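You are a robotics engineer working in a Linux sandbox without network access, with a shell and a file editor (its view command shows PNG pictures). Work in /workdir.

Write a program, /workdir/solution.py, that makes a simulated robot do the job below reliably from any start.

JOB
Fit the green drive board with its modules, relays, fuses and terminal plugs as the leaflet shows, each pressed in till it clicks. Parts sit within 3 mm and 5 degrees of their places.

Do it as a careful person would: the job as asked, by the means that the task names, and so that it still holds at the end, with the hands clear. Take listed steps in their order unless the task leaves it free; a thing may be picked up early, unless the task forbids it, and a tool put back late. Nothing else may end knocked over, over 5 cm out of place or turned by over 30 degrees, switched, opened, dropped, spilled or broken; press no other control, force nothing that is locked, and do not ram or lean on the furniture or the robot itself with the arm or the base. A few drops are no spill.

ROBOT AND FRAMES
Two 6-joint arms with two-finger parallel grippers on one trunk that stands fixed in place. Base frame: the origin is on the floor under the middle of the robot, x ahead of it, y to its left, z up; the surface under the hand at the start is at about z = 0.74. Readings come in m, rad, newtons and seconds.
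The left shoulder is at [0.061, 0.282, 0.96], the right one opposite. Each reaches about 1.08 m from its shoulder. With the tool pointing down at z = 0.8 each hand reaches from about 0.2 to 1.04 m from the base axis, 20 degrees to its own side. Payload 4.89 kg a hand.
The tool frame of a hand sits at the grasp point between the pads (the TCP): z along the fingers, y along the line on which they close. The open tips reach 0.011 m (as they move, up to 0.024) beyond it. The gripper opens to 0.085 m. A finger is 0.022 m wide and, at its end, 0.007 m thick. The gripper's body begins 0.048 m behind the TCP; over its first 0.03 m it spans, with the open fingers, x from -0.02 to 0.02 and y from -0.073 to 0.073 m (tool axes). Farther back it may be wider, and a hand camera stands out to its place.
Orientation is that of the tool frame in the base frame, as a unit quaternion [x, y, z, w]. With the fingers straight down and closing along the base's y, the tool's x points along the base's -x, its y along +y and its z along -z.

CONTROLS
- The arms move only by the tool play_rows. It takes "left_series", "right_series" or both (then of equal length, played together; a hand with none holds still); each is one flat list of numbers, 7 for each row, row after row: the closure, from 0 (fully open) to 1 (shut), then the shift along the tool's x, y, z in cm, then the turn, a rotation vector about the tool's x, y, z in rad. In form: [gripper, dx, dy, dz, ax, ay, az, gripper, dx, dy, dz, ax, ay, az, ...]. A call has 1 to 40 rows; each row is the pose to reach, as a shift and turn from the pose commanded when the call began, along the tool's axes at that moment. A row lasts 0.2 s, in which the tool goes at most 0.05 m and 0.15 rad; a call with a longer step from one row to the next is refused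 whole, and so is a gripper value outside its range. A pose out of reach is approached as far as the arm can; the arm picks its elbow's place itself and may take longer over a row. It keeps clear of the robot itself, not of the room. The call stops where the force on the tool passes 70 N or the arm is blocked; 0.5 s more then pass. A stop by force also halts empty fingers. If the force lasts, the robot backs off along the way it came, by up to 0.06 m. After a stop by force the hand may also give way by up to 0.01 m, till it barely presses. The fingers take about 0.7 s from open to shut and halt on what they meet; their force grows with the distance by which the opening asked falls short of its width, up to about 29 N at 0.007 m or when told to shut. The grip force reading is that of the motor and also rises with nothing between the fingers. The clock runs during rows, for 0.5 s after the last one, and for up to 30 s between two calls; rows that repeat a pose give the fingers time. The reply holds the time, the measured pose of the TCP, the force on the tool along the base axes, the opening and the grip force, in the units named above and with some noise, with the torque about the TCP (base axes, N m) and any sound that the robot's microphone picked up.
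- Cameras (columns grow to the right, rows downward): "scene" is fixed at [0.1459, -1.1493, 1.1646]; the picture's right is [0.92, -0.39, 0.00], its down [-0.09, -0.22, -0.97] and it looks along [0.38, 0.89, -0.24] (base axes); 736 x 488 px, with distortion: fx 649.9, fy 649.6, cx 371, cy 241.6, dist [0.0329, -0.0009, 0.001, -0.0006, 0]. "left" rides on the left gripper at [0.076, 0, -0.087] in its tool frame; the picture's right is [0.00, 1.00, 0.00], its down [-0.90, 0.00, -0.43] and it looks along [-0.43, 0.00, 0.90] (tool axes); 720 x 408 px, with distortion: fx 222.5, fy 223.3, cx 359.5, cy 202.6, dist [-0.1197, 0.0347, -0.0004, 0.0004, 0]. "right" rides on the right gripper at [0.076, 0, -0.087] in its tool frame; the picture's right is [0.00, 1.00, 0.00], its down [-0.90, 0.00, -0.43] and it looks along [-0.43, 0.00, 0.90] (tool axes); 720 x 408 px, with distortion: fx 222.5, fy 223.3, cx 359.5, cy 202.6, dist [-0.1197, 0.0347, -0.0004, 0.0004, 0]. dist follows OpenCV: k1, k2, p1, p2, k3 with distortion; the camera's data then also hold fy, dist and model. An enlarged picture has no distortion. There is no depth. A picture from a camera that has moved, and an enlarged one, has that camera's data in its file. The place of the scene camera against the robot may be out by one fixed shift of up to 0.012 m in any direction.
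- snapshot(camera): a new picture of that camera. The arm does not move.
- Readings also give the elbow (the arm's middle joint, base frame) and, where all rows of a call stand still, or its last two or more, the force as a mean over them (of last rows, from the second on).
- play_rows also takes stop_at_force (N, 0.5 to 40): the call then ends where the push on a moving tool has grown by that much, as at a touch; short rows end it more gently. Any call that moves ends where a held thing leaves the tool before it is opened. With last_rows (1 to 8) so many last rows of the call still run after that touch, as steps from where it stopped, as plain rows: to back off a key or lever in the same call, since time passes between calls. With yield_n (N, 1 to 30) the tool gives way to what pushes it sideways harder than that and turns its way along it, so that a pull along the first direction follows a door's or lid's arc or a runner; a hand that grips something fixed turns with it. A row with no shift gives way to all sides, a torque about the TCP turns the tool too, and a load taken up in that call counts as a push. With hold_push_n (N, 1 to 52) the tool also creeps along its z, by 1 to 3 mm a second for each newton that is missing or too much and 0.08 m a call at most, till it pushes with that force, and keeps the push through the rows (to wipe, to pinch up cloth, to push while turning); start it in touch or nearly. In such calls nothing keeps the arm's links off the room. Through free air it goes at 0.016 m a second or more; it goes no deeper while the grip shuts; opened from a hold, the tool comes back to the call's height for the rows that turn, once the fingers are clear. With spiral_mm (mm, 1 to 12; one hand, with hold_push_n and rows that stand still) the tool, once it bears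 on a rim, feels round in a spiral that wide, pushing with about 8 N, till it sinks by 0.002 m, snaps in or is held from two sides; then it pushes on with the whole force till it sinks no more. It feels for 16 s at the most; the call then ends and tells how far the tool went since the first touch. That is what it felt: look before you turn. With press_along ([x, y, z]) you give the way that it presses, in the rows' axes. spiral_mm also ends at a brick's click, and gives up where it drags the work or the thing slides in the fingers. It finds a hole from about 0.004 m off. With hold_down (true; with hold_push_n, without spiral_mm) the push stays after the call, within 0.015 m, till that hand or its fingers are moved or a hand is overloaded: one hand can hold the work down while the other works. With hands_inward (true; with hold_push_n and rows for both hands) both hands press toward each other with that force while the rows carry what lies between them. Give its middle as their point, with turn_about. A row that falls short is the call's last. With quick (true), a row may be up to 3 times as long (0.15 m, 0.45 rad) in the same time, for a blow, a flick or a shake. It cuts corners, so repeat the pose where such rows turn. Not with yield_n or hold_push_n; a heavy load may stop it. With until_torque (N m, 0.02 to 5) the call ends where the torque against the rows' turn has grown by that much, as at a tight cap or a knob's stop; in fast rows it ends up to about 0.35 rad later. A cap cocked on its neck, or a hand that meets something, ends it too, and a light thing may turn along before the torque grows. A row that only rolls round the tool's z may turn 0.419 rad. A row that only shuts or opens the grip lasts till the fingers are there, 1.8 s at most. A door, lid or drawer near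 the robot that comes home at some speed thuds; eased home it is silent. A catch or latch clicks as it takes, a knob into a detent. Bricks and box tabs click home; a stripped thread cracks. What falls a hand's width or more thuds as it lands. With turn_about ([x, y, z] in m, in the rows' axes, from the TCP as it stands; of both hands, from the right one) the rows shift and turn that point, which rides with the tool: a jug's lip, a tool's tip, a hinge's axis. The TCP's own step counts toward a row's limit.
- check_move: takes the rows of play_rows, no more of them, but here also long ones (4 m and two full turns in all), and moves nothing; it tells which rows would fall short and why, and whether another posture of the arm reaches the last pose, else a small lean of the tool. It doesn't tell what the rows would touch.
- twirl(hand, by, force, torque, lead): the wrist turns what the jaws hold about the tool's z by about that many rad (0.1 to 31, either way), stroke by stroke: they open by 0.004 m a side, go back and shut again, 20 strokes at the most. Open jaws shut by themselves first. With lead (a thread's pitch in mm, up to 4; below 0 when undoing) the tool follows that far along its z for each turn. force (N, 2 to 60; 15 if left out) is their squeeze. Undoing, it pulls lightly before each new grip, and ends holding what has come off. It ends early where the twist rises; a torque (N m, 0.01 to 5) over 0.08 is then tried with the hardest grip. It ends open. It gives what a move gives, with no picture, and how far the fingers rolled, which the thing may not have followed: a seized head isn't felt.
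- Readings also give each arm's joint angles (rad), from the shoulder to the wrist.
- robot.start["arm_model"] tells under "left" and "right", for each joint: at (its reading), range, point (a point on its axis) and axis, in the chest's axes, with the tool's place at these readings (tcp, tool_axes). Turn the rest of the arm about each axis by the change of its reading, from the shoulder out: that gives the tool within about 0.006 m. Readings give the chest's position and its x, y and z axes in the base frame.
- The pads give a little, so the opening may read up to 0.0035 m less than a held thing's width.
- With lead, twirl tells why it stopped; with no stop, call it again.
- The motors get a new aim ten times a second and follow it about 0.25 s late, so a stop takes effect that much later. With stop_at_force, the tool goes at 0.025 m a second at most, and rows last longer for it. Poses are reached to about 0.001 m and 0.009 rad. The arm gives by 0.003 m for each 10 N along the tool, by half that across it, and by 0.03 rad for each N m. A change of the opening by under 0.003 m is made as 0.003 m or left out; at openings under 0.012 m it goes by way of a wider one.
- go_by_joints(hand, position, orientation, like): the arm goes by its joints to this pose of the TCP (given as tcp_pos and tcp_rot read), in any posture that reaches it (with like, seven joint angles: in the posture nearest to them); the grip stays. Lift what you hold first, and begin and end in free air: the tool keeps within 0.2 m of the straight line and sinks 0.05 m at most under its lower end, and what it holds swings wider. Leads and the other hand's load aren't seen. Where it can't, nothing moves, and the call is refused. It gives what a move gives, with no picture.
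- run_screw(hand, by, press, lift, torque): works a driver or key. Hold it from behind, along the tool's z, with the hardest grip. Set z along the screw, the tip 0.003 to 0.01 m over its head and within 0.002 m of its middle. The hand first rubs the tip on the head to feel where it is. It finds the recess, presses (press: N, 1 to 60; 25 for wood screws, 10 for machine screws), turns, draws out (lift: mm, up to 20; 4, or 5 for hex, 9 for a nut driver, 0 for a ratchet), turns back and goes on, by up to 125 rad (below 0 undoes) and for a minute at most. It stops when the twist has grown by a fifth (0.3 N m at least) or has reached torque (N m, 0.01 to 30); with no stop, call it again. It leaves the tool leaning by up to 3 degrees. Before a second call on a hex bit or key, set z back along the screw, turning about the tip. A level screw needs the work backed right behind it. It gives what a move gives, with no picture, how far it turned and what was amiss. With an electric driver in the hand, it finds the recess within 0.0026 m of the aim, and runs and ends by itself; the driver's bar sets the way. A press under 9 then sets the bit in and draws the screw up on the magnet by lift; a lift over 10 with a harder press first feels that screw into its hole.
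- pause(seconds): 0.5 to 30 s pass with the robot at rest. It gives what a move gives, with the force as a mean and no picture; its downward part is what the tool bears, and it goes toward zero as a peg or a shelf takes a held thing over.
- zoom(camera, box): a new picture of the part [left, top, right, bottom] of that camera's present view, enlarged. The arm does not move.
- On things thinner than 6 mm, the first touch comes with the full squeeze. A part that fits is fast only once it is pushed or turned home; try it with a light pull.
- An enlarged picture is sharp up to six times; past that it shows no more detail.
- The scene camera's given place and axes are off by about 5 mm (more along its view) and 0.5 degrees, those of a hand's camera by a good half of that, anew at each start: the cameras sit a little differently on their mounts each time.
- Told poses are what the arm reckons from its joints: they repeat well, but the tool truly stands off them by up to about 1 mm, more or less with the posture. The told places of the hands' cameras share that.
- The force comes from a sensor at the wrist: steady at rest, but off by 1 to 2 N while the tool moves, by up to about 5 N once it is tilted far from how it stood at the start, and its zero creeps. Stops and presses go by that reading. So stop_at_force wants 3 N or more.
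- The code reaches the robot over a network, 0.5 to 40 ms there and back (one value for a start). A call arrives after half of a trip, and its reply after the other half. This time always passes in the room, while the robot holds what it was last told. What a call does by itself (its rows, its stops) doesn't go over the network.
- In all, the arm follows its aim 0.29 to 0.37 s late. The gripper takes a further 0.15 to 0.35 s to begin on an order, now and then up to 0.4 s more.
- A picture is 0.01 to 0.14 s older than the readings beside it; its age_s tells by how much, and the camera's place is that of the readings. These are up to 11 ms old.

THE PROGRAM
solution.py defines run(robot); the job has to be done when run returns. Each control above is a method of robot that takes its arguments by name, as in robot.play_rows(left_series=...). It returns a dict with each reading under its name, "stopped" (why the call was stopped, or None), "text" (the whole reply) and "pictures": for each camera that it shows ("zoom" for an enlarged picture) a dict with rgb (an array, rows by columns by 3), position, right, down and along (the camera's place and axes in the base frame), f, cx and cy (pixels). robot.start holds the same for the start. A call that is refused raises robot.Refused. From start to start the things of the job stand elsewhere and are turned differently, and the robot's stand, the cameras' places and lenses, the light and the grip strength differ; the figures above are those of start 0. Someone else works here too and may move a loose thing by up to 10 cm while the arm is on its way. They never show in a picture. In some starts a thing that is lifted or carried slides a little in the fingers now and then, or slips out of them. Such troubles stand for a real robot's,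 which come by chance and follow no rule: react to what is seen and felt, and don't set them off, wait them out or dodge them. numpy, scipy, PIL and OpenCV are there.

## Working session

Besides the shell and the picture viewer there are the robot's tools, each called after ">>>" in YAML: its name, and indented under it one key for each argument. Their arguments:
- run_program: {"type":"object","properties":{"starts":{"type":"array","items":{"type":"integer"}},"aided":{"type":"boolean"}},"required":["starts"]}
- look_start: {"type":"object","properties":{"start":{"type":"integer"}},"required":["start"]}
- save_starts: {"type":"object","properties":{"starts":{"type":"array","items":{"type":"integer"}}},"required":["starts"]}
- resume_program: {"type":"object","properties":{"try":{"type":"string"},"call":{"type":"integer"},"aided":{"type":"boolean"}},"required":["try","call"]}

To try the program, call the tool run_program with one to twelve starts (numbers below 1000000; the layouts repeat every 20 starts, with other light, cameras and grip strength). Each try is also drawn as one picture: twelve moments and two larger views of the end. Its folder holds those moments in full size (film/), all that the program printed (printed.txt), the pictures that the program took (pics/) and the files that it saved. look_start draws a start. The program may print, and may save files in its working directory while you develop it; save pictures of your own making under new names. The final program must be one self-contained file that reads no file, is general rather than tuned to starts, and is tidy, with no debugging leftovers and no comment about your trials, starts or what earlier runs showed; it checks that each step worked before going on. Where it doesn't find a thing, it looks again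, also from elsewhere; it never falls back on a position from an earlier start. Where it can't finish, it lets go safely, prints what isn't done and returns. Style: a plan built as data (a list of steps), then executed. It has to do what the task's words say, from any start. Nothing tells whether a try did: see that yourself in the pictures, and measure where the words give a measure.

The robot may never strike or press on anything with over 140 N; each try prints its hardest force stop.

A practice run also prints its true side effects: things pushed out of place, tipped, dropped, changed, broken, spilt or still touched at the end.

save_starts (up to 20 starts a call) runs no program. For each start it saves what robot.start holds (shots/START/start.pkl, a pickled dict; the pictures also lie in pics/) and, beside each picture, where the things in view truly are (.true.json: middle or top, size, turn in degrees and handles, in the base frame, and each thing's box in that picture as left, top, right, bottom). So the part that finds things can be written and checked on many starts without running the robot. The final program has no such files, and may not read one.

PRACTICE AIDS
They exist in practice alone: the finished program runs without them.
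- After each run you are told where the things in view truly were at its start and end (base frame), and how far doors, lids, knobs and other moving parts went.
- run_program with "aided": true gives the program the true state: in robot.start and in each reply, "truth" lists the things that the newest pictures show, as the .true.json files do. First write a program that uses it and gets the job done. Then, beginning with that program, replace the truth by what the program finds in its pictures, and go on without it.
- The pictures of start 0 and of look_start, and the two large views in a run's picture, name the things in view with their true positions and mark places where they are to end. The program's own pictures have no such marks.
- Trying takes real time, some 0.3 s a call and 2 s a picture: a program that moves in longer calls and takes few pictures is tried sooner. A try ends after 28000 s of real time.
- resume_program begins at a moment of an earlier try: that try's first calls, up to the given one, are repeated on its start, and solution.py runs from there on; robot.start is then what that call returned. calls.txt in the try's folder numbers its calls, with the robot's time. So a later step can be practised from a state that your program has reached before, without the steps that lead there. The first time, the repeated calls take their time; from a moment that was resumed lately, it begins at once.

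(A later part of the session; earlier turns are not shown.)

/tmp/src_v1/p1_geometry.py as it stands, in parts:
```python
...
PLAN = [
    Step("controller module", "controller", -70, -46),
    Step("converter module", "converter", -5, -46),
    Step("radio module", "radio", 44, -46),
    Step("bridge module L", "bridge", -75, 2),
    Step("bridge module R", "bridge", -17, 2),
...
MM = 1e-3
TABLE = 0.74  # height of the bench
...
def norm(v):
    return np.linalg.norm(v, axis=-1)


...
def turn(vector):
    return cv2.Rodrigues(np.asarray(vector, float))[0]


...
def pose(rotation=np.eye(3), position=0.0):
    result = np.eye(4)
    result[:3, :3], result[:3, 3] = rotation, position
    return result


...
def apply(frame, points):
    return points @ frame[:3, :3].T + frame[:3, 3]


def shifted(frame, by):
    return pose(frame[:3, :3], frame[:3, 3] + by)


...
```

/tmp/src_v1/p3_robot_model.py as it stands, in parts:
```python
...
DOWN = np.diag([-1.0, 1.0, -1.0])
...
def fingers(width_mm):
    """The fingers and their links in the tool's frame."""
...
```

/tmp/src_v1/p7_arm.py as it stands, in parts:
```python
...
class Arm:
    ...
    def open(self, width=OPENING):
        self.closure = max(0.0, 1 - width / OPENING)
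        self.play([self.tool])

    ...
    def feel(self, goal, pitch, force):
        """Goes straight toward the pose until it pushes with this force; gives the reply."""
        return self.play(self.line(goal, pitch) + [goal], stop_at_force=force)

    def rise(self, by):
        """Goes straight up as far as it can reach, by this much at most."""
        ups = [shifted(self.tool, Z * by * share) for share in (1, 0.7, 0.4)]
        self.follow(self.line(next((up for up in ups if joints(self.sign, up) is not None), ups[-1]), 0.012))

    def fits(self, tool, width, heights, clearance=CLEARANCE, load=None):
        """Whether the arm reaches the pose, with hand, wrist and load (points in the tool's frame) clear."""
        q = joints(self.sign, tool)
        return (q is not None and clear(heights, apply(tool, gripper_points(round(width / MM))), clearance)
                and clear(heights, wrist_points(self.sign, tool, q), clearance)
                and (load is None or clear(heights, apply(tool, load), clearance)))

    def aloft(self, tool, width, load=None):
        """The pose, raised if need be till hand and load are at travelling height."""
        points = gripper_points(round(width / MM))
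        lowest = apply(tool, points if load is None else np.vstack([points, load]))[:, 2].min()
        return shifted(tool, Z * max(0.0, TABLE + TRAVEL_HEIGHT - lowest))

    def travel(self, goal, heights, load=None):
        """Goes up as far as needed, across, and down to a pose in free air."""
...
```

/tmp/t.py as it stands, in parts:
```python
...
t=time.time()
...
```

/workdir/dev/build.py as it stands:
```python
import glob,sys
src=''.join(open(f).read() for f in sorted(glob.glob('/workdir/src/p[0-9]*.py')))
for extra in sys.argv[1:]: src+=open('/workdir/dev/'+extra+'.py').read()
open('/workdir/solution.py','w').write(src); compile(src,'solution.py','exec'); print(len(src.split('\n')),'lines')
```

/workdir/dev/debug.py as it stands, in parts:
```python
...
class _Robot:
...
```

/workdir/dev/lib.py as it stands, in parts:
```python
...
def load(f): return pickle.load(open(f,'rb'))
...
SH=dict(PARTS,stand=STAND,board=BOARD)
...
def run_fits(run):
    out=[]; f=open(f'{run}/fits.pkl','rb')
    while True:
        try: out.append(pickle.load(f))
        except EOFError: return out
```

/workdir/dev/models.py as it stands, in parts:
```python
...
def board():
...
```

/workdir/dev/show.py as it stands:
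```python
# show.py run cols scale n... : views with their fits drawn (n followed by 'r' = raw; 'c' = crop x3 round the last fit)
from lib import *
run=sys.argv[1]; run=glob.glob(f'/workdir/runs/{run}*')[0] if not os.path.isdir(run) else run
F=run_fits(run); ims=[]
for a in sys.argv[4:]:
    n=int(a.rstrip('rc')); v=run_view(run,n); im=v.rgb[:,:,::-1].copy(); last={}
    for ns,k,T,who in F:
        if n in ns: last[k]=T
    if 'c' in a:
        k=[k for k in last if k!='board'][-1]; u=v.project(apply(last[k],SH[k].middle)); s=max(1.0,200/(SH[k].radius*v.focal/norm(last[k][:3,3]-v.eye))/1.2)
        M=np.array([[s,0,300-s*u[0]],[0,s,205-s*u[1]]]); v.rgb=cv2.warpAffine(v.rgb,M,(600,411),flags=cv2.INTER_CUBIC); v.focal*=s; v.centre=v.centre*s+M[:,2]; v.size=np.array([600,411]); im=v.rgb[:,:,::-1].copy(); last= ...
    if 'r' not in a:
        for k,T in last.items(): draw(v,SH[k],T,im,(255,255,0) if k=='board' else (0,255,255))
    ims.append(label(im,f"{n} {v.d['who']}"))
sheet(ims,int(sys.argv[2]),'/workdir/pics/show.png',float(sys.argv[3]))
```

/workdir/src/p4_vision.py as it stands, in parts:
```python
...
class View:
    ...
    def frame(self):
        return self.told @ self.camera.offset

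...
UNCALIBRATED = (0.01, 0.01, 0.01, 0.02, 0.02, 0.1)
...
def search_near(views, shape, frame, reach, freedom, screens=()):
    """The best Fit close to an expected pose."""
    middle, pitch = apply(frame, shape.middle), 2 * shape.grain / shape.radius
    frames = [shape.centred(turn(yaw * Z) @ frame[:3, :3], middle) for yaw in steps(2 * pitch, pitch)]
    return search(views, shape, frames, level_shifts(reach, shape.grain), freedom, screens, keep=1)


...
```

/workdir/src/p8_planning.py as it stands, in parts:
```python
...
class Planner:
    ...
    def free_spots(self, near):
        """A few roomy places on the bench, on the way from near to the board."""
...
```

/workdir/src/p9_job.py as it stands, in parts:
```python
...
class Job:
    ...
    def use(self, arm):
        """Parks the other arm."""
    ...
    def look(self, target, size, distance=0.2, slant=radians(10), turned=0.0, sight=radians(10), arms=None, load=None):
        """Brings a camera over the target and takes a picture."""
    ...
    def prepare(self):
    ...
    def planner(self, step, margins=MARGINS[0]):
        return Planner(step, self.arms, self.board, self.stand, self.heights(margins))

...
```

>>> run_program:
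  starts: [3,0,1,2]
  aided: true

```text
start 3: the program ran to its end; ended at 2072 s after 1028 calls; force stops 1, the hardest at 70 N; side effects: none; picture: runs/013_start3/film.png
truly, at the start (base frame, m): drive board middle [0.574, -0.145, 0.754], turned 12.0 degrees; bridge module middle [0.763, 0.043, 0.753], turned 20.0 degrees; bridge module middle [0.619, -0.464, 0.753], turned -170.0 degrees; controller module middle [0.713, 0.146, 0.749], turned -40.0 degrees; converter module middle [0.607, -0.286, 0.75], turned 43.0 degrees; radio module middle [0.421, 0.086, 0.749], turned -28.0 degrees; grey relay middle [0.619, 0.055, 0.753], turned 83.0 degrees; grey relay middle [0.675, -0.279, 0.753], turned -169.0 degrees; yellow fuse middle [0.37, -0.25, 0.744], turned 164.0 degrees; pink fuse middle [0.756, -0.139, 0.744], turned 62.0 degrees; green terminal plug middle [0.58, -0.009, 0.747], turned -140.0 degrees; green terminal plug middle [0.775, -0.253, 0.747], turned -99.0 degrees; orange terminal plug middle [0.493, 0.026, 0.747], turned -136.0 degrees; black post sleeve middle [0.69, 0.275, 0.759], turned -90.0 degrees; brass thumb nut middle [0.62, 0.275, 0.747], turned -90.0 degrees; black post sleeve middle [0.7, 0.215, 0.759], turned -90.0 degrees
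truly, at the end (base frame, m): drive board middle [0.574, -0.144, 0.754], turned 12.0 degrees; bridge module middle [0.5, -0.158, 0.773], turned 12.0 degrees; bridge module middle [0.557, -0.146, 0.773], turned 12.0 degrees; controller module middle [0.515, -0.204, 0.769], turned 12.0 degrees; converter module middle [0.579, -0.191, 0.769], turned 12.0 degrees; radio module middle [0.627, -0.18, 0.778], turned 12.0 degrees; grey relay middle [0.61, -0.135, 0.776], turned 12.0 degrees; grey relay middle [0.655, -0.125, 0.776], turned 12.0 degrees; yellow fuse middle [0.6, -0.01, 0.753], turned -29.0 degrees; pink fuse middle [0.667, -0.171, 0.774], turned 12.0 degrees; green terminal plug middle [0.58, -0.008, 0.747], turned -140.0 degrees; green terminal plug middle [0.775, -0.253, 0.747], turned -99.0 degrees; orange terminal plug middle [0.493, 0.026, 0.747], turned -136.0 degrees; blue bearing bridge middle [0.545, 0.445, 0.755], turned -90.0 degrees; black banana plug middle [0.578, -0.715, 0.747], turned -90.0 degrees; bridge rest middle [0.545, 0.445, 0.746], turned -90.0 degrees
fitted: controller module
fitted: converter module
radio module: there is no room to set the part down as it is held
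fitted: radio module
fitted: bridge module L
fitted: bridge module R
fitted: relay K1
fitted: relay K2
pink fuse (4 A): the part slipped out of the fingers
pink fuse (4 A): the part slipped out of the fingers
fitted: pink fuse (4 A)
yellow fuse (20 A): the left arm did not get there (stopped in row 5 (left hand): the force on the tool passed its limit at 70 N (the readings are from after the stop); the commanded pose is now the measured one)
yellow fuse (20 A): the left arm has no free way
yellow fuse (20 A): the left arm has no free way
yellow fuse (20 A): the left arm has no free way
yellow fuse (20 A): the part is not where it was
yellow fuse (20 A): the part is not where it was
yellow fuse (20 A): the right arm did not get there (it fell short)
yellow fuse (20 A): no hand can get at the part
yellow fuse (20 A): no hand can get at the part
yellow fuse (20 A): no hand can get at the part
yellow fuse (20 A): no hand can get at the part
stopped, as too many attempts failed; not fitted: yellow fuse (20 A), orange plug (12 V IN), green plug (MOTOR L), green plug (MOTOR R)
calls 1028 views 257 sim 2072 cpu 226

start 0: the program ran to its end; ended at 1598 s after 821 calls; force stops 0; side effects: none; picture: runs/013_start0/film.png
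truly, at the start (base frame, m): drive board middle [0.682, -0.071, 0.754], turned 89.0 degrees; bridge module middle [0.533, 0.14, 0.753], turned 27.0 degrees; bridge module middle [0.599, -0.24, 0.753], turned 168.0 degrees; controller module middle [0.759, 0.09, 0.749], turned -66.0 degrees; converter module middle [0.828, -0.209, 0.75], turned 77.0 degrees; radio module middle [0.744, 0.175, 0.749], turned 68.0 degrees; grey relay middle [0.528, 0.074, 0.753], turned 92.0 degrees; grey relay middle [0.83, -0.308, 0.753], turned 44.0 degrees; yellow fuse middle [0.504, -0.289, 0.744], turned 45.0 degrees; pink fuse middle [0.835, -0.1, 0.744], turned 155.0 degrees; green terminal plug middle [0.586, 0.084, 0.747], turned -108.0 degrees; green terminal plug middle [0.692, -0.36, 0.747], turned 164.0 degrees; orange terminal plug middle [0.801, -0.006, 0.747], turned -146.0 degrees; brass thumb nut middle [0.665, 0.31, 0.747], turned -90.0 degrees; green axle collar middle [0.595, 0.33, 0.749], turned -90.0 degrees; black post sleeve middle [0.75, 0.315, 0.759], turned -90.0 degrees
truly, at the end (base frame, m): drive board middle [0.682, -0.071, 0.754], turned 89.0 degrees; bridge module middle [0.68, -0.089, 0.773], turned 89.0 degrees; bridge module middle [0.68, -0.146, 0.776], turned 89.0 degrees; controller module middle [0.726, -0.143, 0.769], turned 88.0 degrees; converter module middle [0.728, -0.078, 0.769], turned 89.0 degrees; radio module middle [0.729, -0.029, 0.777], turned 89.0 degrees; grey relay middle [0.681, -0.034, 0.776], turned 89.0 degrees; grey relay middle [0.682, 0.012, 0.776], turned 88.0 degrees; yellow fuse middle [0.504, -0.289, 0.744], turned 45.0 degrees; pink fuse middle [0.73, 0.013, 0.774], turned 89.0 degrees; green terminal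 plug middle [0.586, 0.084, 0.747], turned -108.0 degrees; green terminal plug middle [0.692, -0.36, 0.747], turned 164.0 degrees; orange terminal plug middle [0.801, -0.006, 0.747], turned -146.0 degrees; blue bearing bridge middle [0.595, 0.545, 0.755], turned -90.0 degrees; bridge rest middle [0.595, 0.545, 0.746], turned -90.0 degrees; black banana plug middle [0.628, -0.615, 0.747], turned -90.0 degrees
fitted: controller module
fitted: converter module
radio module: there is no room to set the part down as it is held
fitted: radio module
fitted: bridge module L
fitted: bridge module R
relay K1: the part slipped out of the fingers
fitted: relay K1
fitted: relay K2
pink fuse (4 A): the part slipped out of the fingers
fitted: pink fuse (4 A)
stopped, as no such part is to be found; not fitted: yellow fuse (20 A), orange plug (12 V IN), green plug (MOTOR L), green plug (MOTOR R)
calls 821 views 208 sim 1598 cpu 136

start 1: the program ran to its end; ended at 2255 s after 1125 calls; force stops 0; side effects: none; picture: runs/013_start1/film.png
truly, at the start (base frame, m): drive board middle [0.733, 0.073, 0.754], turned -179.0 degrees; bridge module middle [0.49, 0.005, 0.753], turned -104.0 degrees; bridge module middle [0.683, -0.122, 0.753], turned -153.0 degrees; controller module middle [0.574, 0.149, 0.749], turned -100.0 degrees; converter module middle [0.52, 0.063, 0.75], turned -24.0 degrees; radio module middle [0.796, 0.367, 0.749], turned 157.0 degrees; grey relay middle [0.605, 0.279, 0.753], turned 68.0 degrees; grey relay middle [0.83, -0.05, 0.753], turned 137.0 degrees; yellow fuse middle [0.669, -0.19, 0.744], turned -20.0 degrees; pink fuse middle [0.584, -0.144, 0.744], turned 19.0 degrees; green terminal plug middle [0.758, 0.284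, 0.747], turned -150.0 degrees; green terminal plug middle [0.702, -0.298, 0.747], turned 166.0 degrees; orange terminal plug middle [0.664, 0.239, 0.747], turned -46.0 degrees; green axle collar middle [0.595, 0.43, 0.749], turned -90.0 degrees; brass thumb nut middle [0.67, 0.475, 0.747], turned -90.0 degrees; brass thumb nut middle [0.665, 0.41, 0.747], turned -90.0 degrees
truly, at the end (base frame, m): drive board middle [0.733, 0.073, 0.754], turned -179.0 degrees; bridge module middle [0.809, 0.072, 0.773], turned -179.0 degrees; bridge module middle [0.751, 0.071, 0.773], turned -180.0 degrees; controller module middle [0.803, 0.12, 0.769], turned -179.0 degrees; converter module middle [0.738, 0.119, 0.769], turned -179.0 degrees; radio module middle [0.689, 0.119, 0.778], turned -179.0 degrees; grey relay middle [0.651, 0.07, 0.776], turned -180.0 degrees; grey relay middle [0.697, 0.071, 0.776], turned -180.0 degrees; yellow fuse middle [0.7, 0.023, 0.774], turned -179.0 degrees; pink fuse middle [0.648, 0.118, 0.774], turned -179.0 degrees; green terminal plug middle [0.867, 0.007, 0.749], turned 89.0 degrees; green terminal plug middle [0.816, -0.066, 0.753], turned 40.0 degrees; orange terminal plug middle [0.651, 0.022, 0.772], turned 1.0 degrees; blue bearing bridge middle [0.595, 0.645, 0.755], turned -90.0 degrees; bridge rest middle [0.595, 0.645, 0.746], turned -90.0 degrees; yellow axle collar middle [0.6, 0.49, 0.744], turned -90.0 degrees
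fitted: controller module
fitted: converter module
fitted: radio module
fitted: bridge module L
fitted: bridge module R
fitted: relay K1
fitted: relay K2
fitted: pink fuse (4 A)
fitted: yellow fuse (20 A)
fitted: orange plug (12 V IN)
green plug (MOTOR L): the part does not sit in the fingers as it should
green plug (MOTOR L): the right arm did not get there (it fell short)
green plug (MOTOR L): the part does not sit in the fingers as it should
green plug (MOTOR L): the part does not sit in the fingers as it should
green plug (MOTOR L): the part does not sit in the fingers as it should
green plug (MOTOR L): no hand can get at the part
green plug (MOTOR L): no hand can get at the part
stopped, as too many attempts failed; not fitted: green plug (MOTOR L), green plug (MOTOR R)
calls 1125 views 283 sim 2255 cpu 250

start 2: the program ran to its end; ended at 2748 s after 1276 calls; force stops 0; side effects: none; picture: runs/013_start2/film.png
truly, at the start (base frame, m): drive board middle [0.625, 0.045, 0.754], turned -90.0 degrees; bridge module middle [0.405, 0.346, 0.753], turned 115.0 degrees; bridge module middle [0.354, -0.093, 0.753], turned 27.0 degrees; controller module middle [0.585, 0.298, 0.749], turned -29.0 degrees; converter module middle [0.761, -0.052, 0.75], turned 51.0 degrees; radio module middle [0.773, 0.384, 0.749], turned 39.0 degrees; grey relay middle [0.472, 0.118, 0.753], turned -65.0 degrees; grey relay middle [0.463, -0.028, 0.753], turned -116.0 degrees; yellow fuse middle [0.506, 0.042, 0.744], turned 31.0 degrees; pink fuse middle [0.566, -0.337, 0.744], turned 46.0 degrees; green terminal plug middle [0.782, 0.185, 0.747], turned 88.0 degrees; green terminal plug middle [0.524, -0.161, 0.747], turned -56.0 degrees; orange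 terminal plug middle [0.504, 0.24, 0.747], turned 84.0 degrees; fuse stand middle [0.71, -0.165, 0.747], turned -90.0 degrees; green axle collar middle [0.545, 0.43, 0.749], turned -90.0 degrees; brass thumb nut middle [0.615, 0.41, 0.747], turned -90.0 degrees
truly, at the end (base frame, m): drive board middle [0.625, 0.045, 0.754], turned -90.0 degrees; bridge module middle [0.627, 0.062, 0.773], turned -90.0 degrees; bridge module middle [0.627, 0.12, 0.773], turned -90.0 degrees; controller module middle [0.579, 0.115, 0.769], turned -90.0 degrees; converter module middle [0.579, 0.05, 0.769], turned -90.0 degrees; radio module middle [0.579, 0.001, 0.778], turned -91.0 degrees; grey relay middle [0.627, -0.038, 0.776], turned -90.0 degrees; grey relay middle [0.627, 0.008, 0.776], turned -90.0 degrees; yellow fuse middle [0.506, 0.042, 0.744], turned 31.0 degrees; pink fuse middle [0.579, -0.04, 0.774], turned 90.0 degrees; green terminal plug middle [0.782, 0.185, 0.747], turned 88.0 degrees; green terminal plug middle [0.524, -0.161, 0.747], turned -56.0 degrees; orange terminal plug middle [0.504, 0.24, 0.747], turned 84.0 degrees; blue bearing bridge middle [0.545, 0.645, 0.755], turned -90.0 degrees; bridge rest middle [0.545, 0.645, 0.746], turned -90.0 degrees; yellow axle collar middle [0.55, 0.49, 0.744], turned -90.0 degrees
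fitted: controller module
converter module: the part is not where it was
fitted: converter module
fitted: radio module
bridge module L: the part slipped out of the fingers
bridge module L: the right arm has no free way
fitted: bridge module L
bridge module R: no hand can get at the part
fitted: bridge module R
relay K1: the part slipped out of the fingers
fitted: relay K1
relay K2: no camera can be brought there
fitted: relay K2
pink fuse (4 A): no camera can be brought there
pink fuse (4 A): no camera can be brought there
pink fuse (4 A): no camera can be brought there
pink fuse (4 A): no camera can be brought there
pink fuse (4 A): no camera can be brought there
pink fuse (4 A): the left arm did not get there (it fell short)
pink fuse (4 A): no camera can be brought there
pink fuse (4 A): no camera can be brought there
pink fuse (4 A): no camera can be brought there
pink fuse (4 A): no camera can be brought there
pink fuse (4 A): no camera can be brought there
stopped, as too many attempts failed; not fitted: pink fuse (4 A), yellow fuse (20 A), orange plug (12 V IN), green plug (MOTOR L), green plug (MOTOR R)
calls 1276 views 369 sim 2748 cpu 351
```

```bash
cd /workdir; cat > dev/lg.sh <<'E'
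#!/bin/bash
# lg.sh run from_call to_call [exclude-regex]
f=$(ls -d /workdir/runs/$1*|head -1)/log.txt
awk -v a=$2 -v b=$3 '{n=substr($1,3)+0; if (n>=a && n<=b) print}' $f | grep -Ev "${4:-^$}" | sed -E 's/ t[0-9]+ cpu[0-9]+\]/]/; s/ +/ /g; s/\[ /[/g; s/ \]/]/g; s/search_//; s/\{.stop_at_force.: ([0-9]+)\}/F\1/; s/-0\. /0 /g; s/([0-9])\.([] ])/\1\2/g' | cut -c1-${W:-210}
E
chmod +x dev/lg.sh; dev/lg.sh 013_start3 0 2000 | grep -E "RAISED|check_seat [a-z]|first_move|move_from_hand|set_down|REFUSED|thud|pop" | cut -c1-190 | head -70
```

```text
[c47 v18] first_move left -> board p=[-70 -46 18.5] up=[0 0 1] yaw=0 | w24.6 gap12.0 tip[-0.1 0 9.7] z[0 0 -1]
[c71 v22] check_seat controller module True =========
[c83 v26] first_move right -> board p=[-5 -46 18.5] up=[0 0 1] yaw=0 | w22.0 gap12.0 tip[1.2 0 3.7] z[0 0 -1]
[c103 v30] check_seat converter module True =========
[c114 v34] first_move right -> bench p=[410 85 740] up=[0 0 1] yaw=100 | w28.0 gap12.0 tip[1.4 0 11.2] z[-0.87 0 -0.5]
[c139 v37] set_down True bench goal [405.583 107.174 762.85]
[c146 v39] first_move left -> board p=[44 -46 18.5] up=[0 0 1] yaw=0 | w24.0 gap12.0 tip[0 0.4 4.1] z[0 0 -1]
[c160 v42] move_from_hand None
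[c160 v42] bring RAISED Trouble there is no room to set the part down as it is held
[c161 v42] move_from_hand None
[c175 v46] first_move left -> bench p=[561.2 -310 745.9] up=[-0.82 0 0.57] yaw=20 | w28.0 gap12.0 tip[-5.9 0 16.8] z[0.97 0 0.26]
[c200 v49] set_down True bench goal [553.56 -312.561 775]
[c211 v53] first_move right -> bench p=[560 -305 740] up=[0 0 1] yaw=0 | w28.0 gap12.0 tip[-2.6 0 4.4] z[0.26 0 -0.97]
[c233 v56] set_down True bench goal [550.871 -304.806 767.501]
[c238 v58] first_move right -> board p=[44 -46 18.5] up=[0 0 1] yaw=0 | w24.0 gap12.0 tip[0 0.4 4.1] z[0 0 -1]
[c260 v62] check_seat radio module True =========
[c270 v66] first_move right -> board p=[-75 2 18.5] up=[0 0 1] yaw=0 | w26.0 gap12.0 tip[0 2.5 11] z[0 -0.09 -1]
[c295 v70] check_seat bridge module L True =========
[c305 v74] first_move right -> board p=[-17 2 18.5] up=[0 0 1] yaw=0 | w26.0 gap12.0 tip[0 2.8 9.9] z[0 0 -1]
[c327 v78] check_seat bridge module R True =========
[c337 v82] first_move right -> bench p=[620 70 740] up=[0 0 1] yaw=140 | w26.0 gap12.0 tip[-2.3 0 19.3] z[-0.77 0 -0.64]
[c359 v85] set_down True bench goal [607.967 80.05 774.864]
[c364 v87] first_move left -> board p=[37 2 18.5] up=[0 0 1] yaw=0 | w26.0 gap12.0 tip[0 0 12] z[0 0 -1]
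[c390 v91] check_seat relay K1 True =========
[c402 v95] first_move right -> bench p=[620 -290 740] up=[0 0 1] yaw=-80 | w26.0 gap12.0 tip[-2.3 0 19.3] z[-0.77 0 -0.64]
[c425 v98] set_down True bench goal [622.666 -306.277 774.838]
[c430 v100] first_move left -> board p=[83 2 18.5] up=[0 0 1] yaw=0 | w26.0 gap12.0 tip[0 0 12] z[0 0 -1]
[c456 v104] check_seat relay K2 True =========
[c468 v108] first_move right -> bench p=[749.8 -80.6 743.6] up=[0 -1 0.03] yaw=-160 | w28.0 gap12.0 tip[0 0.1 14.7] z[0 1 -0.09]
[c476 v109] pick RAISED Trouble the part slipped out of the fingers
[c483 v111] first_move right -> bench p=[745.2 -53.3 743.6] up=[0 1 0.03] yaw=40 | w28.0 gap12.0 tip[0 -0.1 14.7] z[0 -1 -0.09]
[c491 v112] pick RAISED Trouble the part slipped out of the fingers
[c498 v114] first_move right -> bench p=[745.2 -53.3 743.6] up=[0 1 0.03] yaw=40 | w28.0 gap12.0 tip[0 -0.5 13.2] z[0 -1 0]
[c518 v117] set_down True bench goal [752.969 -63.064 767.239]
[c523 v119] first_move right -> fuse stand p=[30 0 4.5] up=[0 0 1] yaw=0 | w28.0 gap12.0 tip[0 5.4 10.1] z[0 -0.77 -0.64]
[c538 v122] set_down False fuse stand goal [687.253 -334.22 770.145]
[c550 v124] set_down False fuse stand goal [687.282 -334.122 770.251]
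[c554 v126] move_from_hand right -> bench p=[620 -289.7 743.6] up=[0 1 0.03] yaw=0 | w28.0 gap0.0 tip[-0.1 4.6 9.3] z[0 -0.78 -0.63]
[c567 v128] set_down True bench goal [619.825 -315.196 767.467]
[c572 v130] first_move right -> fuse stand p=[30 0 4.5] up=[0 0 1] yaw=0 | w29.2 gap12.0 tip[0 3.4 20.5] z[0 -0.71 -0.71]
[c585 v133] move_from_hand right -> bench p=[614.8 -290.6 743.6] up=[0 1 0.03] yaw=20 | w29.2 gap0.0 tip[-0.3 7.6 19.1] z[-0.01 -0.87 -0.5]
[c597 v135] set_down True bench goal [625.03 -319.053 772.588]
[c602 v137] first_move right -> fuse stand p=[30 0 4.5] up=[0 0 1] yaw=0 | w29.2 gap12.0 tip[0 3.4 20.5] z[0 -0.71 -0.71]
[c625 v140] set_down True fuse stand goal [686.09 -334.058 780.805]
[c630 v142] first_move right -> board p=[85 -46 18.5] up=[0 0 1] yaw=0 | w8.8 gap12.0 tip[0 0 12.5] z[0 0 -1]
[c654 v146] check_seat pink fuse (4 A) True =========
[c707 v164] first_move left -> board p=[34 50 18.5] up=[0 0 1] yaw=180 | w8.8 gap12.0 tip[-2.4 0 23] z[-0.17 0 -0.98]
[c711 v164] pick RAISED Trouble the left arm did not get there (stopped in row 5 (left hand): the force on the tool passed its limit at 70 N (the readings are from after the stop); the comma
[c714 v164] find RAISED Trouble the left arm has no free way
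[c740 v172] find RAISED Trouble the left arm has no free way
[c770 v182] find RAISED Trouble the left arm has no free way
[c832 v204] first_move right -> fuse stand p=[-30 0 4.5] up=[0 0 1] yaw=180 | w29.2 gap12.0 tip[0 -3.4 20.5] z[0 0.71 -0.71]
[c858 v209] set_down True fuse stand goal [682.369 -393.839 789.031]
[c863 v211] first_move right -> fuse stand p=[-30 0 4.5] up=[0 0 1] yaw=180 | w28.0 gap12.0 tip[0 -4.4 11.2] z[0 0.77 -0.64]
[c880 v214] set_down False fuse stand goal [685.162 -394.428 768.829]
[c892 v216] set_down True fuse stand goal [685.28 -394.743 770.105]
[c897 v218] first_move right -> board p=[34 50 18.5] up=[0 0 1] yaw=0 | w8.8 gap12.0 tip[0 0 12.5] z[0 0 -1]
[c919 v222] check_seat yellow fuse (20 A) False =========
[c928 v226] first_move right -> board p=[34 50 18.5] up=[0 0 1] yaw=180 | w29.2 gap12.0 tip[0 -0.6 12.5] z[0 -0.09 -1]
[c931 v227] pick RAISED Trouble the part is not where it was
[c943 v231] first_move right -> board p=[34 50 18.5] up=[0 0 1] yaw=180 | w29.2 gap12.0 tip[0 -0.6 12.5] z[0 -0.09 -1]
[c946 v232] pick RAISED Trouble the part is not where it was
[c958 v236] first_move right -> board p=[34 50 18.5] up=[0 0 1] yaw=180 | w29.2 gap12.0 tip[0 0.9 12.4] z[0 -0.09 -1]
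[c967 v237] rows right 4 {} [597.6 -89.2 817.2] [-0.8, -0.1, -1.4] 0.0301 heard: pop stops so far: 1, the hardest at 70 N
[c988 v245] press RAISED Trouble the right arm did not get there (it fell short)
[c1004 v251] first_move None
[c1004 v251] first_move None
[c1004 v251] first_move None
[c1010 v253] first_move None
[c1010 v253] first_move None
```

```bash
cd /workdir; dev/lg.sh 013_start3 146 161 "track"; echo; dev/lg.sh 013_start3 456 500 "track|sightings"; python3 dev/show.py 013_start3 3 0.66 40 41 42 107c 108c 109 110c 111c 112
```

```text
[c146 v39] inspect near [38, 39] radio s1918 c0.73 e0.70 p=[409.8 83.2 741.2] up=[0 0 1] yaw=100
[c146 v39] inspect bench [38, 39] radio s1927 c0.72 e0.70 p=[409.8 83.2 741.2] up=[0 0 1] yaw=100
[c146 v39] find radio p=[409.8 83.2 741.2] up=[0 0 1] yaw=100
[c146 v39] first_move left -> board p=[44 -46 18.5] up=[0 0 1] yaw=0 | w24.0 gap12.0 tip[0 0.4 4.1] z[0 0 -1]
[c149 v40] glance near [40] radio s1108 c0.77 e0.79 p=[409.8 83.3 741] up=[0 0 1] yaw=100
[c153 v40] rows left 17 F5 [409.8 83 769.2] [-0.1, 0.0, 0.6] 0.0365 
[c159 v41] measure_hold graded [41] s528 c0.48 e0.50 p=[627 -180.6 808] up=[0 0.01 1] yaw=12
[c159 v41] measure_hold search [41] radio s682 c0.49 e0.64 p=[627.2 -181.5 810.1] up=[-0.05 0.02 1] yaw=11
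[c159 v41] measure_hold moved [0.73 -0.79 -2.06] rot [-2.6 -0.9 0.9]
[c160 v42] move_from_hand None
[c160 v42] bring RAISED Trouble there is no room to set the part down as it is held
[c161 v42] move_from_hand None

[c456 v104] glance near [104] relay s1207 c0.72 e0.87 p=[654.4 -126.5 759] up=[0 0 1] yaw=12
[c456 v104] check_seat relay K2 True =========
[c466 v107] inspect near [107] pink fuse s1066 c0.96 e0.66 p=[743 -131.1 744.6] up=[0 -1 0.03] yaw=-119
[c468 v108] inspect near [107, 108] pink fuse s2362 c0.92 e0.68 p=[742.9 -131.1 745.2] up=[0 -1 0.03] yaw=-119
[c468 v108] inspect bench [107, 108] pink fuse s2359 c0.92 e0.68 p=[742.9 -131.1 745.2] up=[0 -1 0.03] yaw=-119
[c468 v108] find pink fuse p=[742.9 -131.1 745.2] up=[0 -1 0.03] yaw=-119
[c468 v108] first_move right -> bench p=[749.8 -80.6 743.6] up=[0 -1 0.03] yaw=-160 | w28.0 gap12.0 tip[0 0.1 14.7] z[0 1 -0.09]
[c471 v109] glance near [109] pink fuse s1333 c0.96 e0.92 p=[743.1 -131.2 745.2] up=[0 -1 0.03] yaw=-119
[c475 v109] rows right 17 F5 [756.7 -139.2 769.4] [-0.7, -0.7, -0.8] 0.0403 
[c476 v109] pick RAISED Trouble the part slipped out of the fingers
[c481 v110] inspect near [110] pink fuse s-1036 c-1.00 e0.00 p=[745 -121.9 745.2] up=[0 -1 0.03] yaw=-132
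[c483 v111] inspect near [110, 111] pink fuse s2136 c0.91 e0.51 p=[782.7 -65 744.4] up=[0 1 0.03] yaw=60
[c483 v111] inspect bench [110, 111] pink fuse s2112 c0.89 e0.51 p=[782.7 -64.9 744.3] up=[0 1 0.03] yaw=60
[c483 v111] inspect anyhow [110, 111] pink fuse s2153 c0.91 e0.53 p=[782.7 -65 744.4] up=[0.02 1 0.03] yaw=60
[c483 v111] find pink fuse p=[782.7 -65 744.4] up=[0 1 0.03] yaw=60
[c483 v111] first_move right -> bench p=[745.2 -53.3 743.6] up=[0 1 0.03] yaw=40 | w28.0 gap12.0 tip[0 -0.1 14.7] z[0 -1 -0.09]
[c486 v112] glance near [112] pink fuse s1343 c0.96 e0.92 p=[782.6 -65.5 744.5] up=[0 1 0.03] yaw=60
[c490 v112] rows right 17 F5 [796.3 -73.6 769] [-0.2, -1.0, -0.5] 0.04 
[c491 v112] pick RAISED Trouble the part slipped out of the fingers
[c496 v113] inspect near [113] pink fuse s1054 c0.95 e0.66 p=[779.5 -69.9 745.3] up=[0 1 0.03] yaw=55
[c498 v114] inspect near [113, 114] pink fuse s2134 c0.90 e0.61 p=[779.6 -70.2 745.1] up=[0 1 0.03] yaw=55
[c498 v114] inspect bench [113, 114] pink fuse s2135 c0.90 e0.61 p=[779.6 -70.2 745] up=[0 -1 0.03] yaw=-125
[c498 v114] find pink fuse p=[779.6 -70.2 745.1] up=[0 1 0.03] yaw=55
[c498 v114] first_move right -> bench p=[745.2 -53.3 743.6] up=[0 1 0.03] yaw=40 | w28.0 gap12.0 tip[0 -0.5 13.2] z[0 -1 0]
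```

View /workdir/pics/show.png

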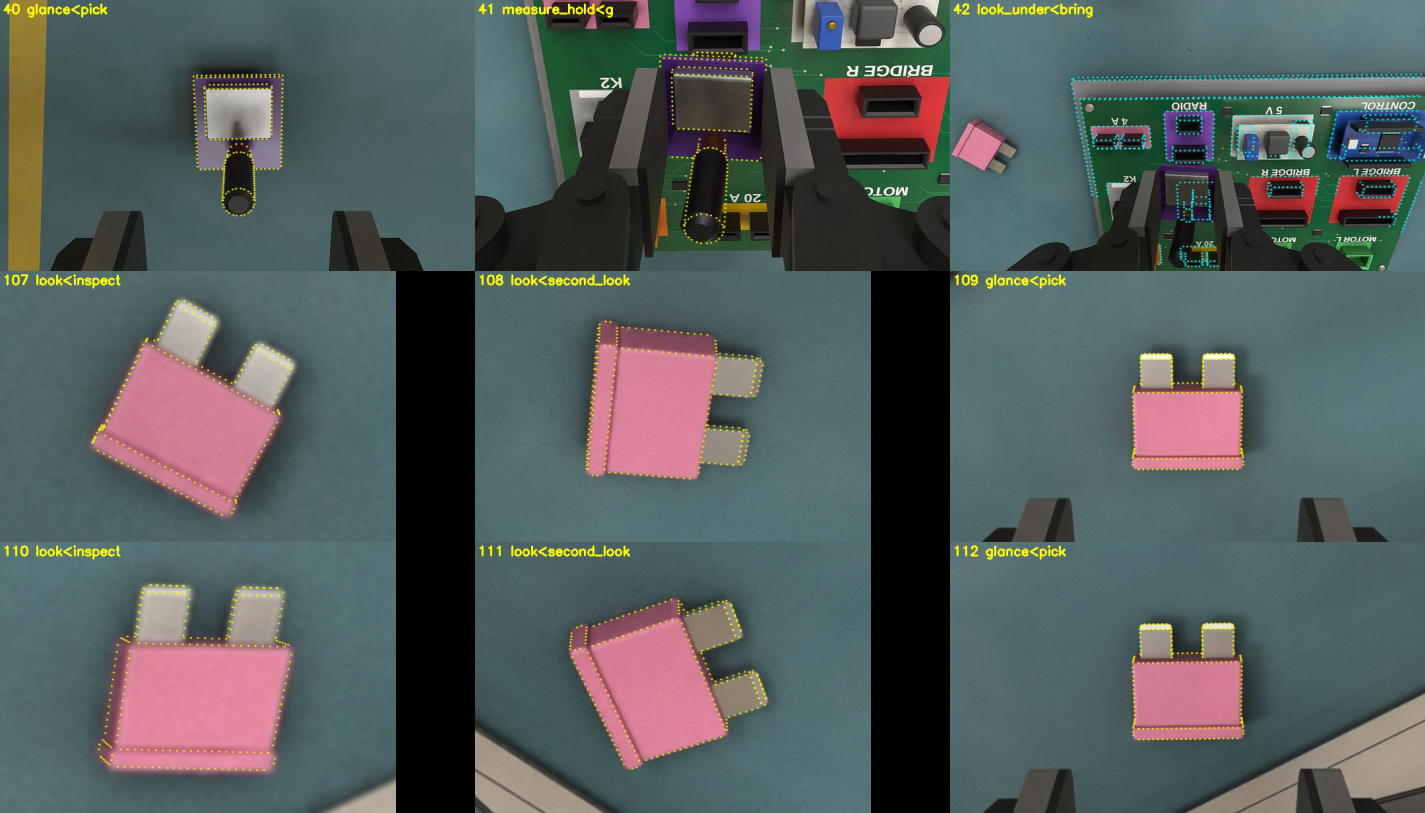

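```bash
cd /workdir; dev/lg.sh 013_start3 523 656 "sightings|inspect|track near.*board|find "; python3 dev/show.py 013_start3 3 0.66 121 122 123 125 132 139
```

```text
[c523 v119] first_move right -> fuse stand p=[30 0 4.5] up=[0 0 1] yaw=0 | w28.0 gap12.0 tip[0 5.4 10.1] z[0 -0.77 -0.64]
[c526 v120] glance near [120] pink fuse s1263 c0.95 e0.94 p=[745.7 -54.2 745.2] up=[0 1 0.03] yaw=40
[c530 v120] rows right 17 F5 [761 -72.7 769.2] [0.6, -0.2, -0.9] 0.0397 
[c534 v121] measure_hold graded [121] s682 c0.60 e0.66 p=[708.7 -334.3 810.2] up=[-0.01 0.01 1] yaw=90
[c534 v121] measure_hold moved [0.09 0.03 -0.08] rot [-0.1 0.4 0.1]
[c535 v122] track near [122] stand s3147 c0.79 e0.89 p=[710.3 -364.4 741.1] up=[0 0 1] yaw=90
[c537 v122] rows right 12 F5 [687.3 -334.1 783] [0.5, 0.0, -0.2] 0.028 
[c538 v122] rows right 14 F3 [687.6 -334.3 778.9] [0.5, -0.8, 0.7] 0.028 STOP 
[c538 v122] set_down False fuse stand goal [687.253 -334.22 770.145]
[c541 v123] measure_hold graded [123] s629 c0.53 e0.65 p=[710.2 -334.3 809.8] up=[0 0 1] yaw=89
[c541 v123] measure_hold moved [0.5 0.02 -0.02] rot [0 0.3 0]
[c542 v124] track near [124] stand s3206 c0.82 e0.89 p=[710.2 -364.2 740.9] up=[0 -0.01 1] yaw=90
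[c546 v124] rows right 12 F5 [687.1 -334.5 783.6] [0.7, -0.6, -0.8] 0.028 
[c550 v124] rows right 14 F3 [687.1 -334.7 779] [0.5, -0.9, 0.4] 0.028 STOP 
[c550 v124] set_down False fuse stand goal [687.282 -334.122 770.251]
[c553 v125] measure_hold graded [125] s659 c0.56 e0.66 p=[711.1 -334.2 811.9] up=[0 0 1] yaw=90
[c553 v125] measure_hold moved [-0.47 0.03 -0.09] rot [0 0.3 -0]
[c554 v126] track near [126] stand s3149 c0.78 e0.90 p=[710.3 -364 741.1] up=[0 -0.01 1] yaw=90
[c554 v126] move_from_hand right -> bench p=[620 -289.7 743.6] up=[0 1 0.03] yaw=0 | w28.0 gap0.0 tip[-0.1 4.6 9.3] z[0 -0.78 -0.63]
[c556 v127] measure_hold graded [127] s1126 c0.93 e0.95 p=[620 -289.3 810.9] up=[0 1 0.03] yaw=-0
[c556 v127] measure_hold moved [0.05 0.13 0.1] rot [-0.1 -0.5 0.1]
[c561 v128] rows right 14 F5 [619.8 -315.3 773.2] [1.8, -0.7, -0.2] 0.028 
[c565 v128] rows right 10 F3 [620.1 -315.4 769.4] [0.5, -0.4, 0.6] 0.028 STOP 
[c567 v128] set_down True bench goal [619.825 -315.196 767.467]
[c572 v130] first_move right -> fuse stand p=[30 0 4.5] up=[0 0 1] yaw=0 | w29.2 gap12.0 tip[0 3.4 20.5] z[0 -0.71 -0.71]
[c575 v131] glance near [131] pink fuse s1350 c0.96 e0.96 p=[620 -291.4 745.3] up=[0 1 0.03] yaw=-0
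[c579 v131] rows right 18 F5 [620.7 -327.8 766.4] [1.1, -0.2, -0.2] 0.0413 
[c584 v132] measure_hold graded [132] s515 c0.37 e0.58 p=[709.8 -333.3 807.6] up=[0 0 1] yaw=89
[c584 v132] measure_hold search [132] pink fuse s583 c0.39 e0.70 p=[709.2 -333.3 807.5] up=[0.01 0.25 0.97] yaw=89
[c584 v132] measure_hold moved [-1.59 0.37 2.66] rot [-0.6 14.9 0.6]
[c585 v133] track near [133] stand s3310 c0.83 e0.88 p=[710.3 -364.2 741.2] up=[0 -0.01 1] yaw=90
[c585 v133] move_from_hand right -> bench p=[614.8 -290.6 743.6] up=[0 1 0.03] yaw=20 | w29.2 gap0.0 tip[-0.3 7.6 19.1] z[-0.01 -0.87 -0.5]
[c587 v134] measure_hold graded [134] s1001 c0.96 e0.68 p=[614.9 -291 812] up=[0 1 0.02] yaw=20
[c587 v134] measure_hold moved [0.1 0.02 -0.08] rot [0 0.1 -0]
[c591 v135] rows right 14 F5 [625.2 -318.5 778.1] [0.1, 0.1, -0.3] 0.0291 
[c595 v135] rows right 9 F3 [624.6 -319.2 772.7] [1.1, 0.0, 0.8] 0.0291 STOP 
[c597 v135] set_down True bench goal [625.03 -319.053 772.588]
[c602 v137] first_move right -> fuse stand p=[30 0 4.5] up=[0 0 1] yaw=0 | w29.2 gap12.0 tip[0 3.4 20.5] z[0 -0.71 -0.71]
[c605 v138] glance near [138] pink fuse s1342 c0.96 e0.95 p=[614.6 -291.6 745.1] up=[0 1 0.03] yaw=19
[c609 v138] rows right 18 F5 [626.7 -326.5 766.1] [1.3, -0.4, -0.6] 0.0416 
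[c614 v139] measure_hold graded [139] s650 c0.55 e0.57 p=[710.9 -333.9 808.3] up=[0 0 1] yaw=90
[c614 v139] measure_hold search [139] pink fuse s738 c0.57 e0.71 p=[712.1 -333.8 808.5] up=[0.02 0.08 1] yaw=89
[c614 v139] measure_hold moved [-1.72 0.17 1.5] rot [-0.5 5 0.8]
[c615 v140] track near [140] stand s3246 c0.81 e0.87 p=[710.4 -364.2 741.1] up=[0 -0.01 1] yaw=90
[c619 v140] rows right 12 F5 [686.4 -334.1 793.6] [0.3, -0.4, -0.7] 0.0291 
[c623 v140] rows right 14 F3 [685.6 -334.5 781.4] [0.4, -0.3, -0.1] 0.0291 STOP 
[c625 v140] set_down True fuse stand goal [686.09 -334.058 780.805]
[c630 v142] first_move right -> board p=[85 -46 18.5] up=[0 0 1] yaw=0 | w8.8 gap12.0 tip[0 0 12.5] z[0 0 -1]
[c634 v143] glance near [143] pink fuse s554 c0.94 e0.81 p=[708.6 -334.4 746] up=[0 -0.01 1] yaw=90
[c638 v143] rows right 14 F5 [707.6 -334.5 782.6] [-0.2, -0.4, -0.8] 0.0208 
[c642 v144] measure_hold graded [144] s319 c0.45 e0.77 p=[666.7 -173.1 808.1] up=[0 0 1] yaw=12
[c642 v144] measure_hold moved [-0.28 -0.02 -0.07] rot [0 0.1 0]
[c643 v145] track near [145] board s15245 c0.77 e0.85 p=[574.6 -143.9 741] up=[-0.01 0 1] yaw=12
[c647 v145] rows right 9 F5 [667.7 -171.1 809] [-0.3, -0.6, -0.7] 0.0088 
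[c651 v145] rows right 24 F28 [667.2 -171.3 796.3] [-0.6, -0.5, 1.6] 0.0088 STOP heard: snap
[c653 v145] press True goal [667.096 -171.493 795.816]
[c654 v146] glance near [146] pink fuse s519 c0.96 e0.71 p=[667.8 -171.9 759.3] up=[-0.01 0 1] yaw=11
[c654 v146] check_seat pink fuse (4 A) True =========
```

View /workdir/pics/show.png

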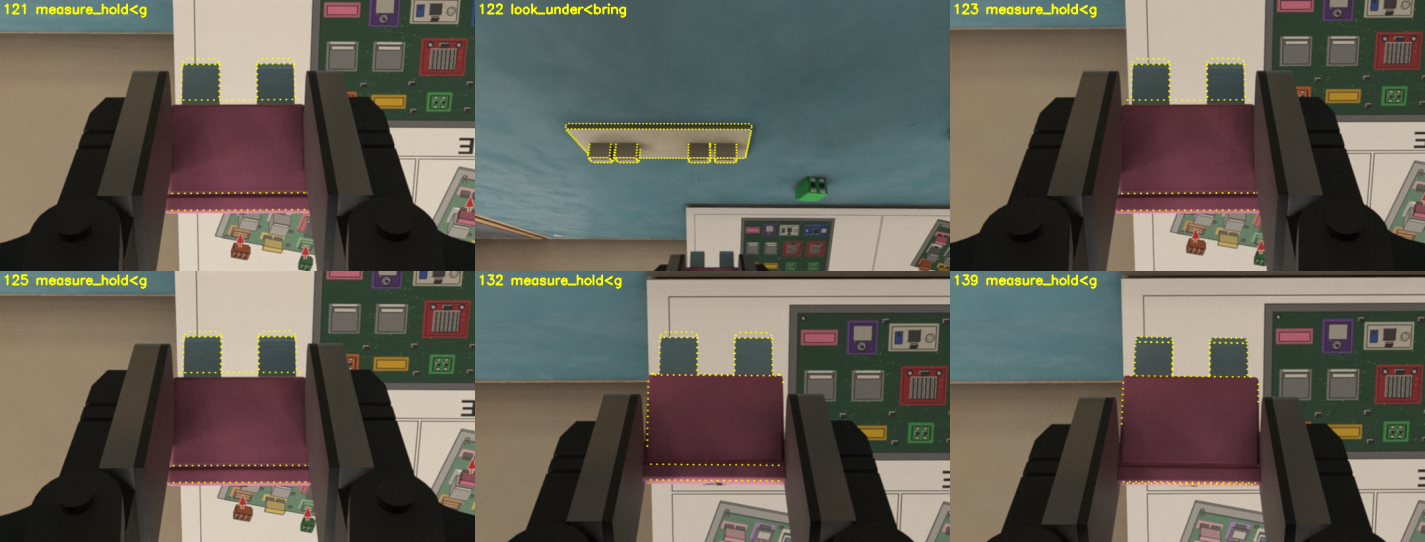

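```bash
cd /workdir; cat > dev/t_z.py <<'E'
from lib import *
from collections import defaultdict
for run in sorted(glob.glob('/workdir/runs/'+sys.argv[1]+'*')):
    G=defaultdict(list)
    for ns,k,T,who in run_fits(run):
        d=load(f'{run}/v{ns[-1]:03d}.pkl')
        if ns[-1]<15 or who not in('track','inspect','glance'): continue
        low=apply(T,SH[k].corners)[:,2].min()-TABLE
        if abs(low)<0.003: G[d['side'],'board' if k=='board' else 'stand' if k=='stand' else 'part',who,len(ns),d['who'].split('<')[0]].append(low*1e3)
    print(run[-10:])
    for g in sorted(G): 
        if len(G[g])>2: print('   ',g,len(G[g]),np.percentile(G[g],[10,50,90]).round(1))
E
python3 dev/t_z.py 013; for s in 0 1 2 3; do dev/lg.sh 013_start$s 0 60 | grep -E "calibrate (left|right)"; done
cat > dev/x_touch.py <<'E'


def run(robot):
    robot=_Robot(robot); job=Job(robot); job.prepare()
    for arm in list(job.arms):
        job.use(arm); arm.open(0.03)
        pl=job.planner(PLAN[0])
        for spot in pl.free_spots(np.array([0.6,0.1*arm.sign,TABLE])):
            out=[]
            for yaw,lean in ((0,0),(1.5,0),(0,0.75),(0,-0.75),(1.5,0.75),(-1.5,0.75)):
                T=pose(turn(yaw*Z)@turn(lean*Y)@DOWN,spot)
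                pads=np.vstack([np.vstack([s.lower,s.upper]) for s in fingers(round(arm.width/MM)).solids if s.colour=='pad'])
                T=shifted(T,spot-apply(T,Z*0.02)); T=shifted(T,Z*(TABLE-apply(T,pads)[:,2].min()))
                if not arm.fits(shifted(T,Z*0.003),arm.width,pl.heights): out.append(None); continue
                try:
                    arm.travel(arm.aloft(T,arm.width),pl.heights); arm.feel(shifted(T,Z*0.006),0.005,5)
                    r=arm.feel(shifted(T,-Z*0.008),0.001,3)
                    out.append((round((apply(arm.tool,pads)[:,2].min()-TABLE)*1e3,1),r[arm.side+'_force'][2])); arm.rise(0.03)
                except Trouble as t: out.append(str(t))
            print(arm.side,spot[:2],out)
        arm.open()
        out=[]
        for dist,slant,sight in ((0.14,20,20),(0.18,20,20),(0.24,20,20),(0.32,20,20),(0.14,5,5),(0.24,5,5)):
            v=job.look(apply(job.board.frame,job.board.shape.middle),0.2,dist,radians(slant),0,radians(sight),[arm])
            f=search_near([v],job.board.shape,job.board.frame,0.005,UNCALIBRATED); out.append((round(norm(v.eye-f.frame[:3,3]),2),((f.frame[:3,3]-job.board.frame[:3,3])*1e3).round(1).tolist()))
        print('  board',out)
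E
python3 dev/build.py debug x_touch
```

```text
013_start0
    ('left', 'board', 'track', 1, 'look') 8 [-0.4 -0.3 -0.1]
    ('left', 'board', 'track', 1, 'look_under') 9 [-0.3 -0.2 -0. ]
    ('left', 'part', 'glance', 1, 'glance') 12 [0.3 0.6 0.9]
    ('left', 'part', 'inspect', 1, 'look') 19 [-0.1  0.   0.1]
    ('left', 'part', 'inspect', 2, 'look') 40 [-0.1  0.5  1. ]
    ('right', 'board', 'track', 1, 'find_on_board') 8 [-0.4 -0.3 -0.2]
    ('right', 'board', 'track', 1, 'look') 10 [-0.5 -0.4 -0.2]
    ('right', 'board', 'track', 1, 'look_under') 6 [0.  0.2 0.4]
    ('right', 'part', 'glance', 1, 'glance') 9 [0.8 0.9 1.2]
    ('right', 'part', 'inspect', 1, 'look') 15 [-0.2 -0.   0.8]
    ('right', 'part', 'inspect', 2, 'look') 19 [0.1 0.9 1.2]
013_start1
    ('left', 'board', 'track', 1, 'find_on_board') 18 [-0.   0.4  0.7]
    ('left', 'board', 'track', 1, 'look') 14 [-0.3 -0.   0.3]
    ('left', 'board', 'track', 1, 'look_under') 10 [-0.3  0.6  0.8]
    ('left', 'part', 'glance', 1, 'glance') 17 [0.5 1.  1.5]
    ('left', 'part', 'inspect', 1, 'look') 21 [-0.2 -0.   0.3]
    ('left', 'part', 'inspect', 2, 'look') 50 [-0.2  0.9  1.5]
    ('right', 'board', 'track', 1, 'look') 8 [-0.1  0.1  0.4]
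    ('right', 'board', 'track', 1, 'look_under') 10 [-0.   0.1  0.5]
    ('right', 'part', 'glance', 1, 'glance') 11 [-0.1  0.8  1.1]
    ('right', 'part', 'inspect', 1, 'look') 15 [-0.2 -0.   0.1]
    ('right', 'part', 'inspect', 2, 'look') 33 [-0.1  0.7  1.2]
    ('right', 'stand', 'track', 1, 'look_under') 3 [0.1 0.1 0.1]
013_start2
    ('left', 'board', 'track', 1, 'find_on_board') 42 [-0.5 -0.3 -0.2]
    ('left', 'board', 'track', 1, 'look') 14 [-0.5 -0.3 -0.2]
    ('left', 'board', 'track', 1, 'look_under') 9 [-0.3 -0.2  0.1]
    ('left', 'part', 'glance', 1, 'glance') 8 [0.6 0.9 1.2]
    ('left', 'part', 'inspect', 1, 'look') 13 [-0.2  0.   0.2]
    ('left', 'part', 'inspect', 2, 'look') 25 [0.  0.7 1.2]
    ('right', 'board', 'track', 1, 'look_under') 4 [-0.1  0.1  0.3]
    ('right', 'part', 'glance', 1, 'glance') 7 [0.5 0.9 1.6]
    ('right', 'part', 'inspect', 1, 'look') 49 [-0.   0.   0.5]
    ('right', 'part', 'inspect', 2, 'look') 54 [-0.3  0.2  1.2]
013_start3
    ('left', 'board', 'track', 1, 'look') 8 [-0.7 -0.4 -0.3]
    ('left', 'board', 'track', 1, 'look_under') 4 [-0.6 -0.5 -0.2]
    ('left', 'part', 'glance', 1, 'glance') 4 [0.1 0.8 1. ]
    ('left', 'part', 'inspect', 1, 'look') 8 [-0.2 -0.   0. ]
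    ('left', 'part', 'inspect', 2, 'look') 17 [-0.2 -0.1  1. ]
    ('right', 'board', 'track', 1, 'find_on_board') 22 [-0.6 -0.1  0.3]
    ('right', 'board', 'track', 1, 'look') 10 [-0.5 -0.2  0.2]
    ('right', 'board', 'track', 1, 'look_under') 10 [-0.5 -0.2  0.4]
    ('right', 'part', 'glance', 1, 'glance') 16 [0.8 1.4 2. ]
    ('right', 'part', 'inspect', 1, 'look') 21 [-0.1  0.4  1.6]
    ('right', 'part', 'inspect', 2, 'look') 59 [-0.1  1.2  2.2]
    ('right', 'stand', 'track', 1, 'look_under') 9 [0.5 0.8 1. ]
[c27 v10] calibrate right [-0.33 -0.944 -0.118] [1.703 1.184 4.71]
[c37 v14] calibrate left [1.938 -1.255 -0.171] [8.297 -1.159 -0.837]
[c27 v10] calibrate right [4.343 -0.298 -2.121] [-1.118 -1.081 -1.337]
[c37 v14] calibrate left [1.224 -1.51 2.871] [-4.484 1.835 1.25]
[c27 v10] calibrate right [1.532 2.917 4.653] [-1.859 -2.34 8.895]
[c37 v14] calibrate left [1.471 -1.669 -2.965] [-1.287 -4.829 2.535]
[c27 v10] calibrate right [1.747 -1.402 -1.501] [2.598 2.337 7.589]
[c37 v14] calibrate left [1.645 0.678 1.442] [-4.226 -2.247 2.983]
1821 lines
```

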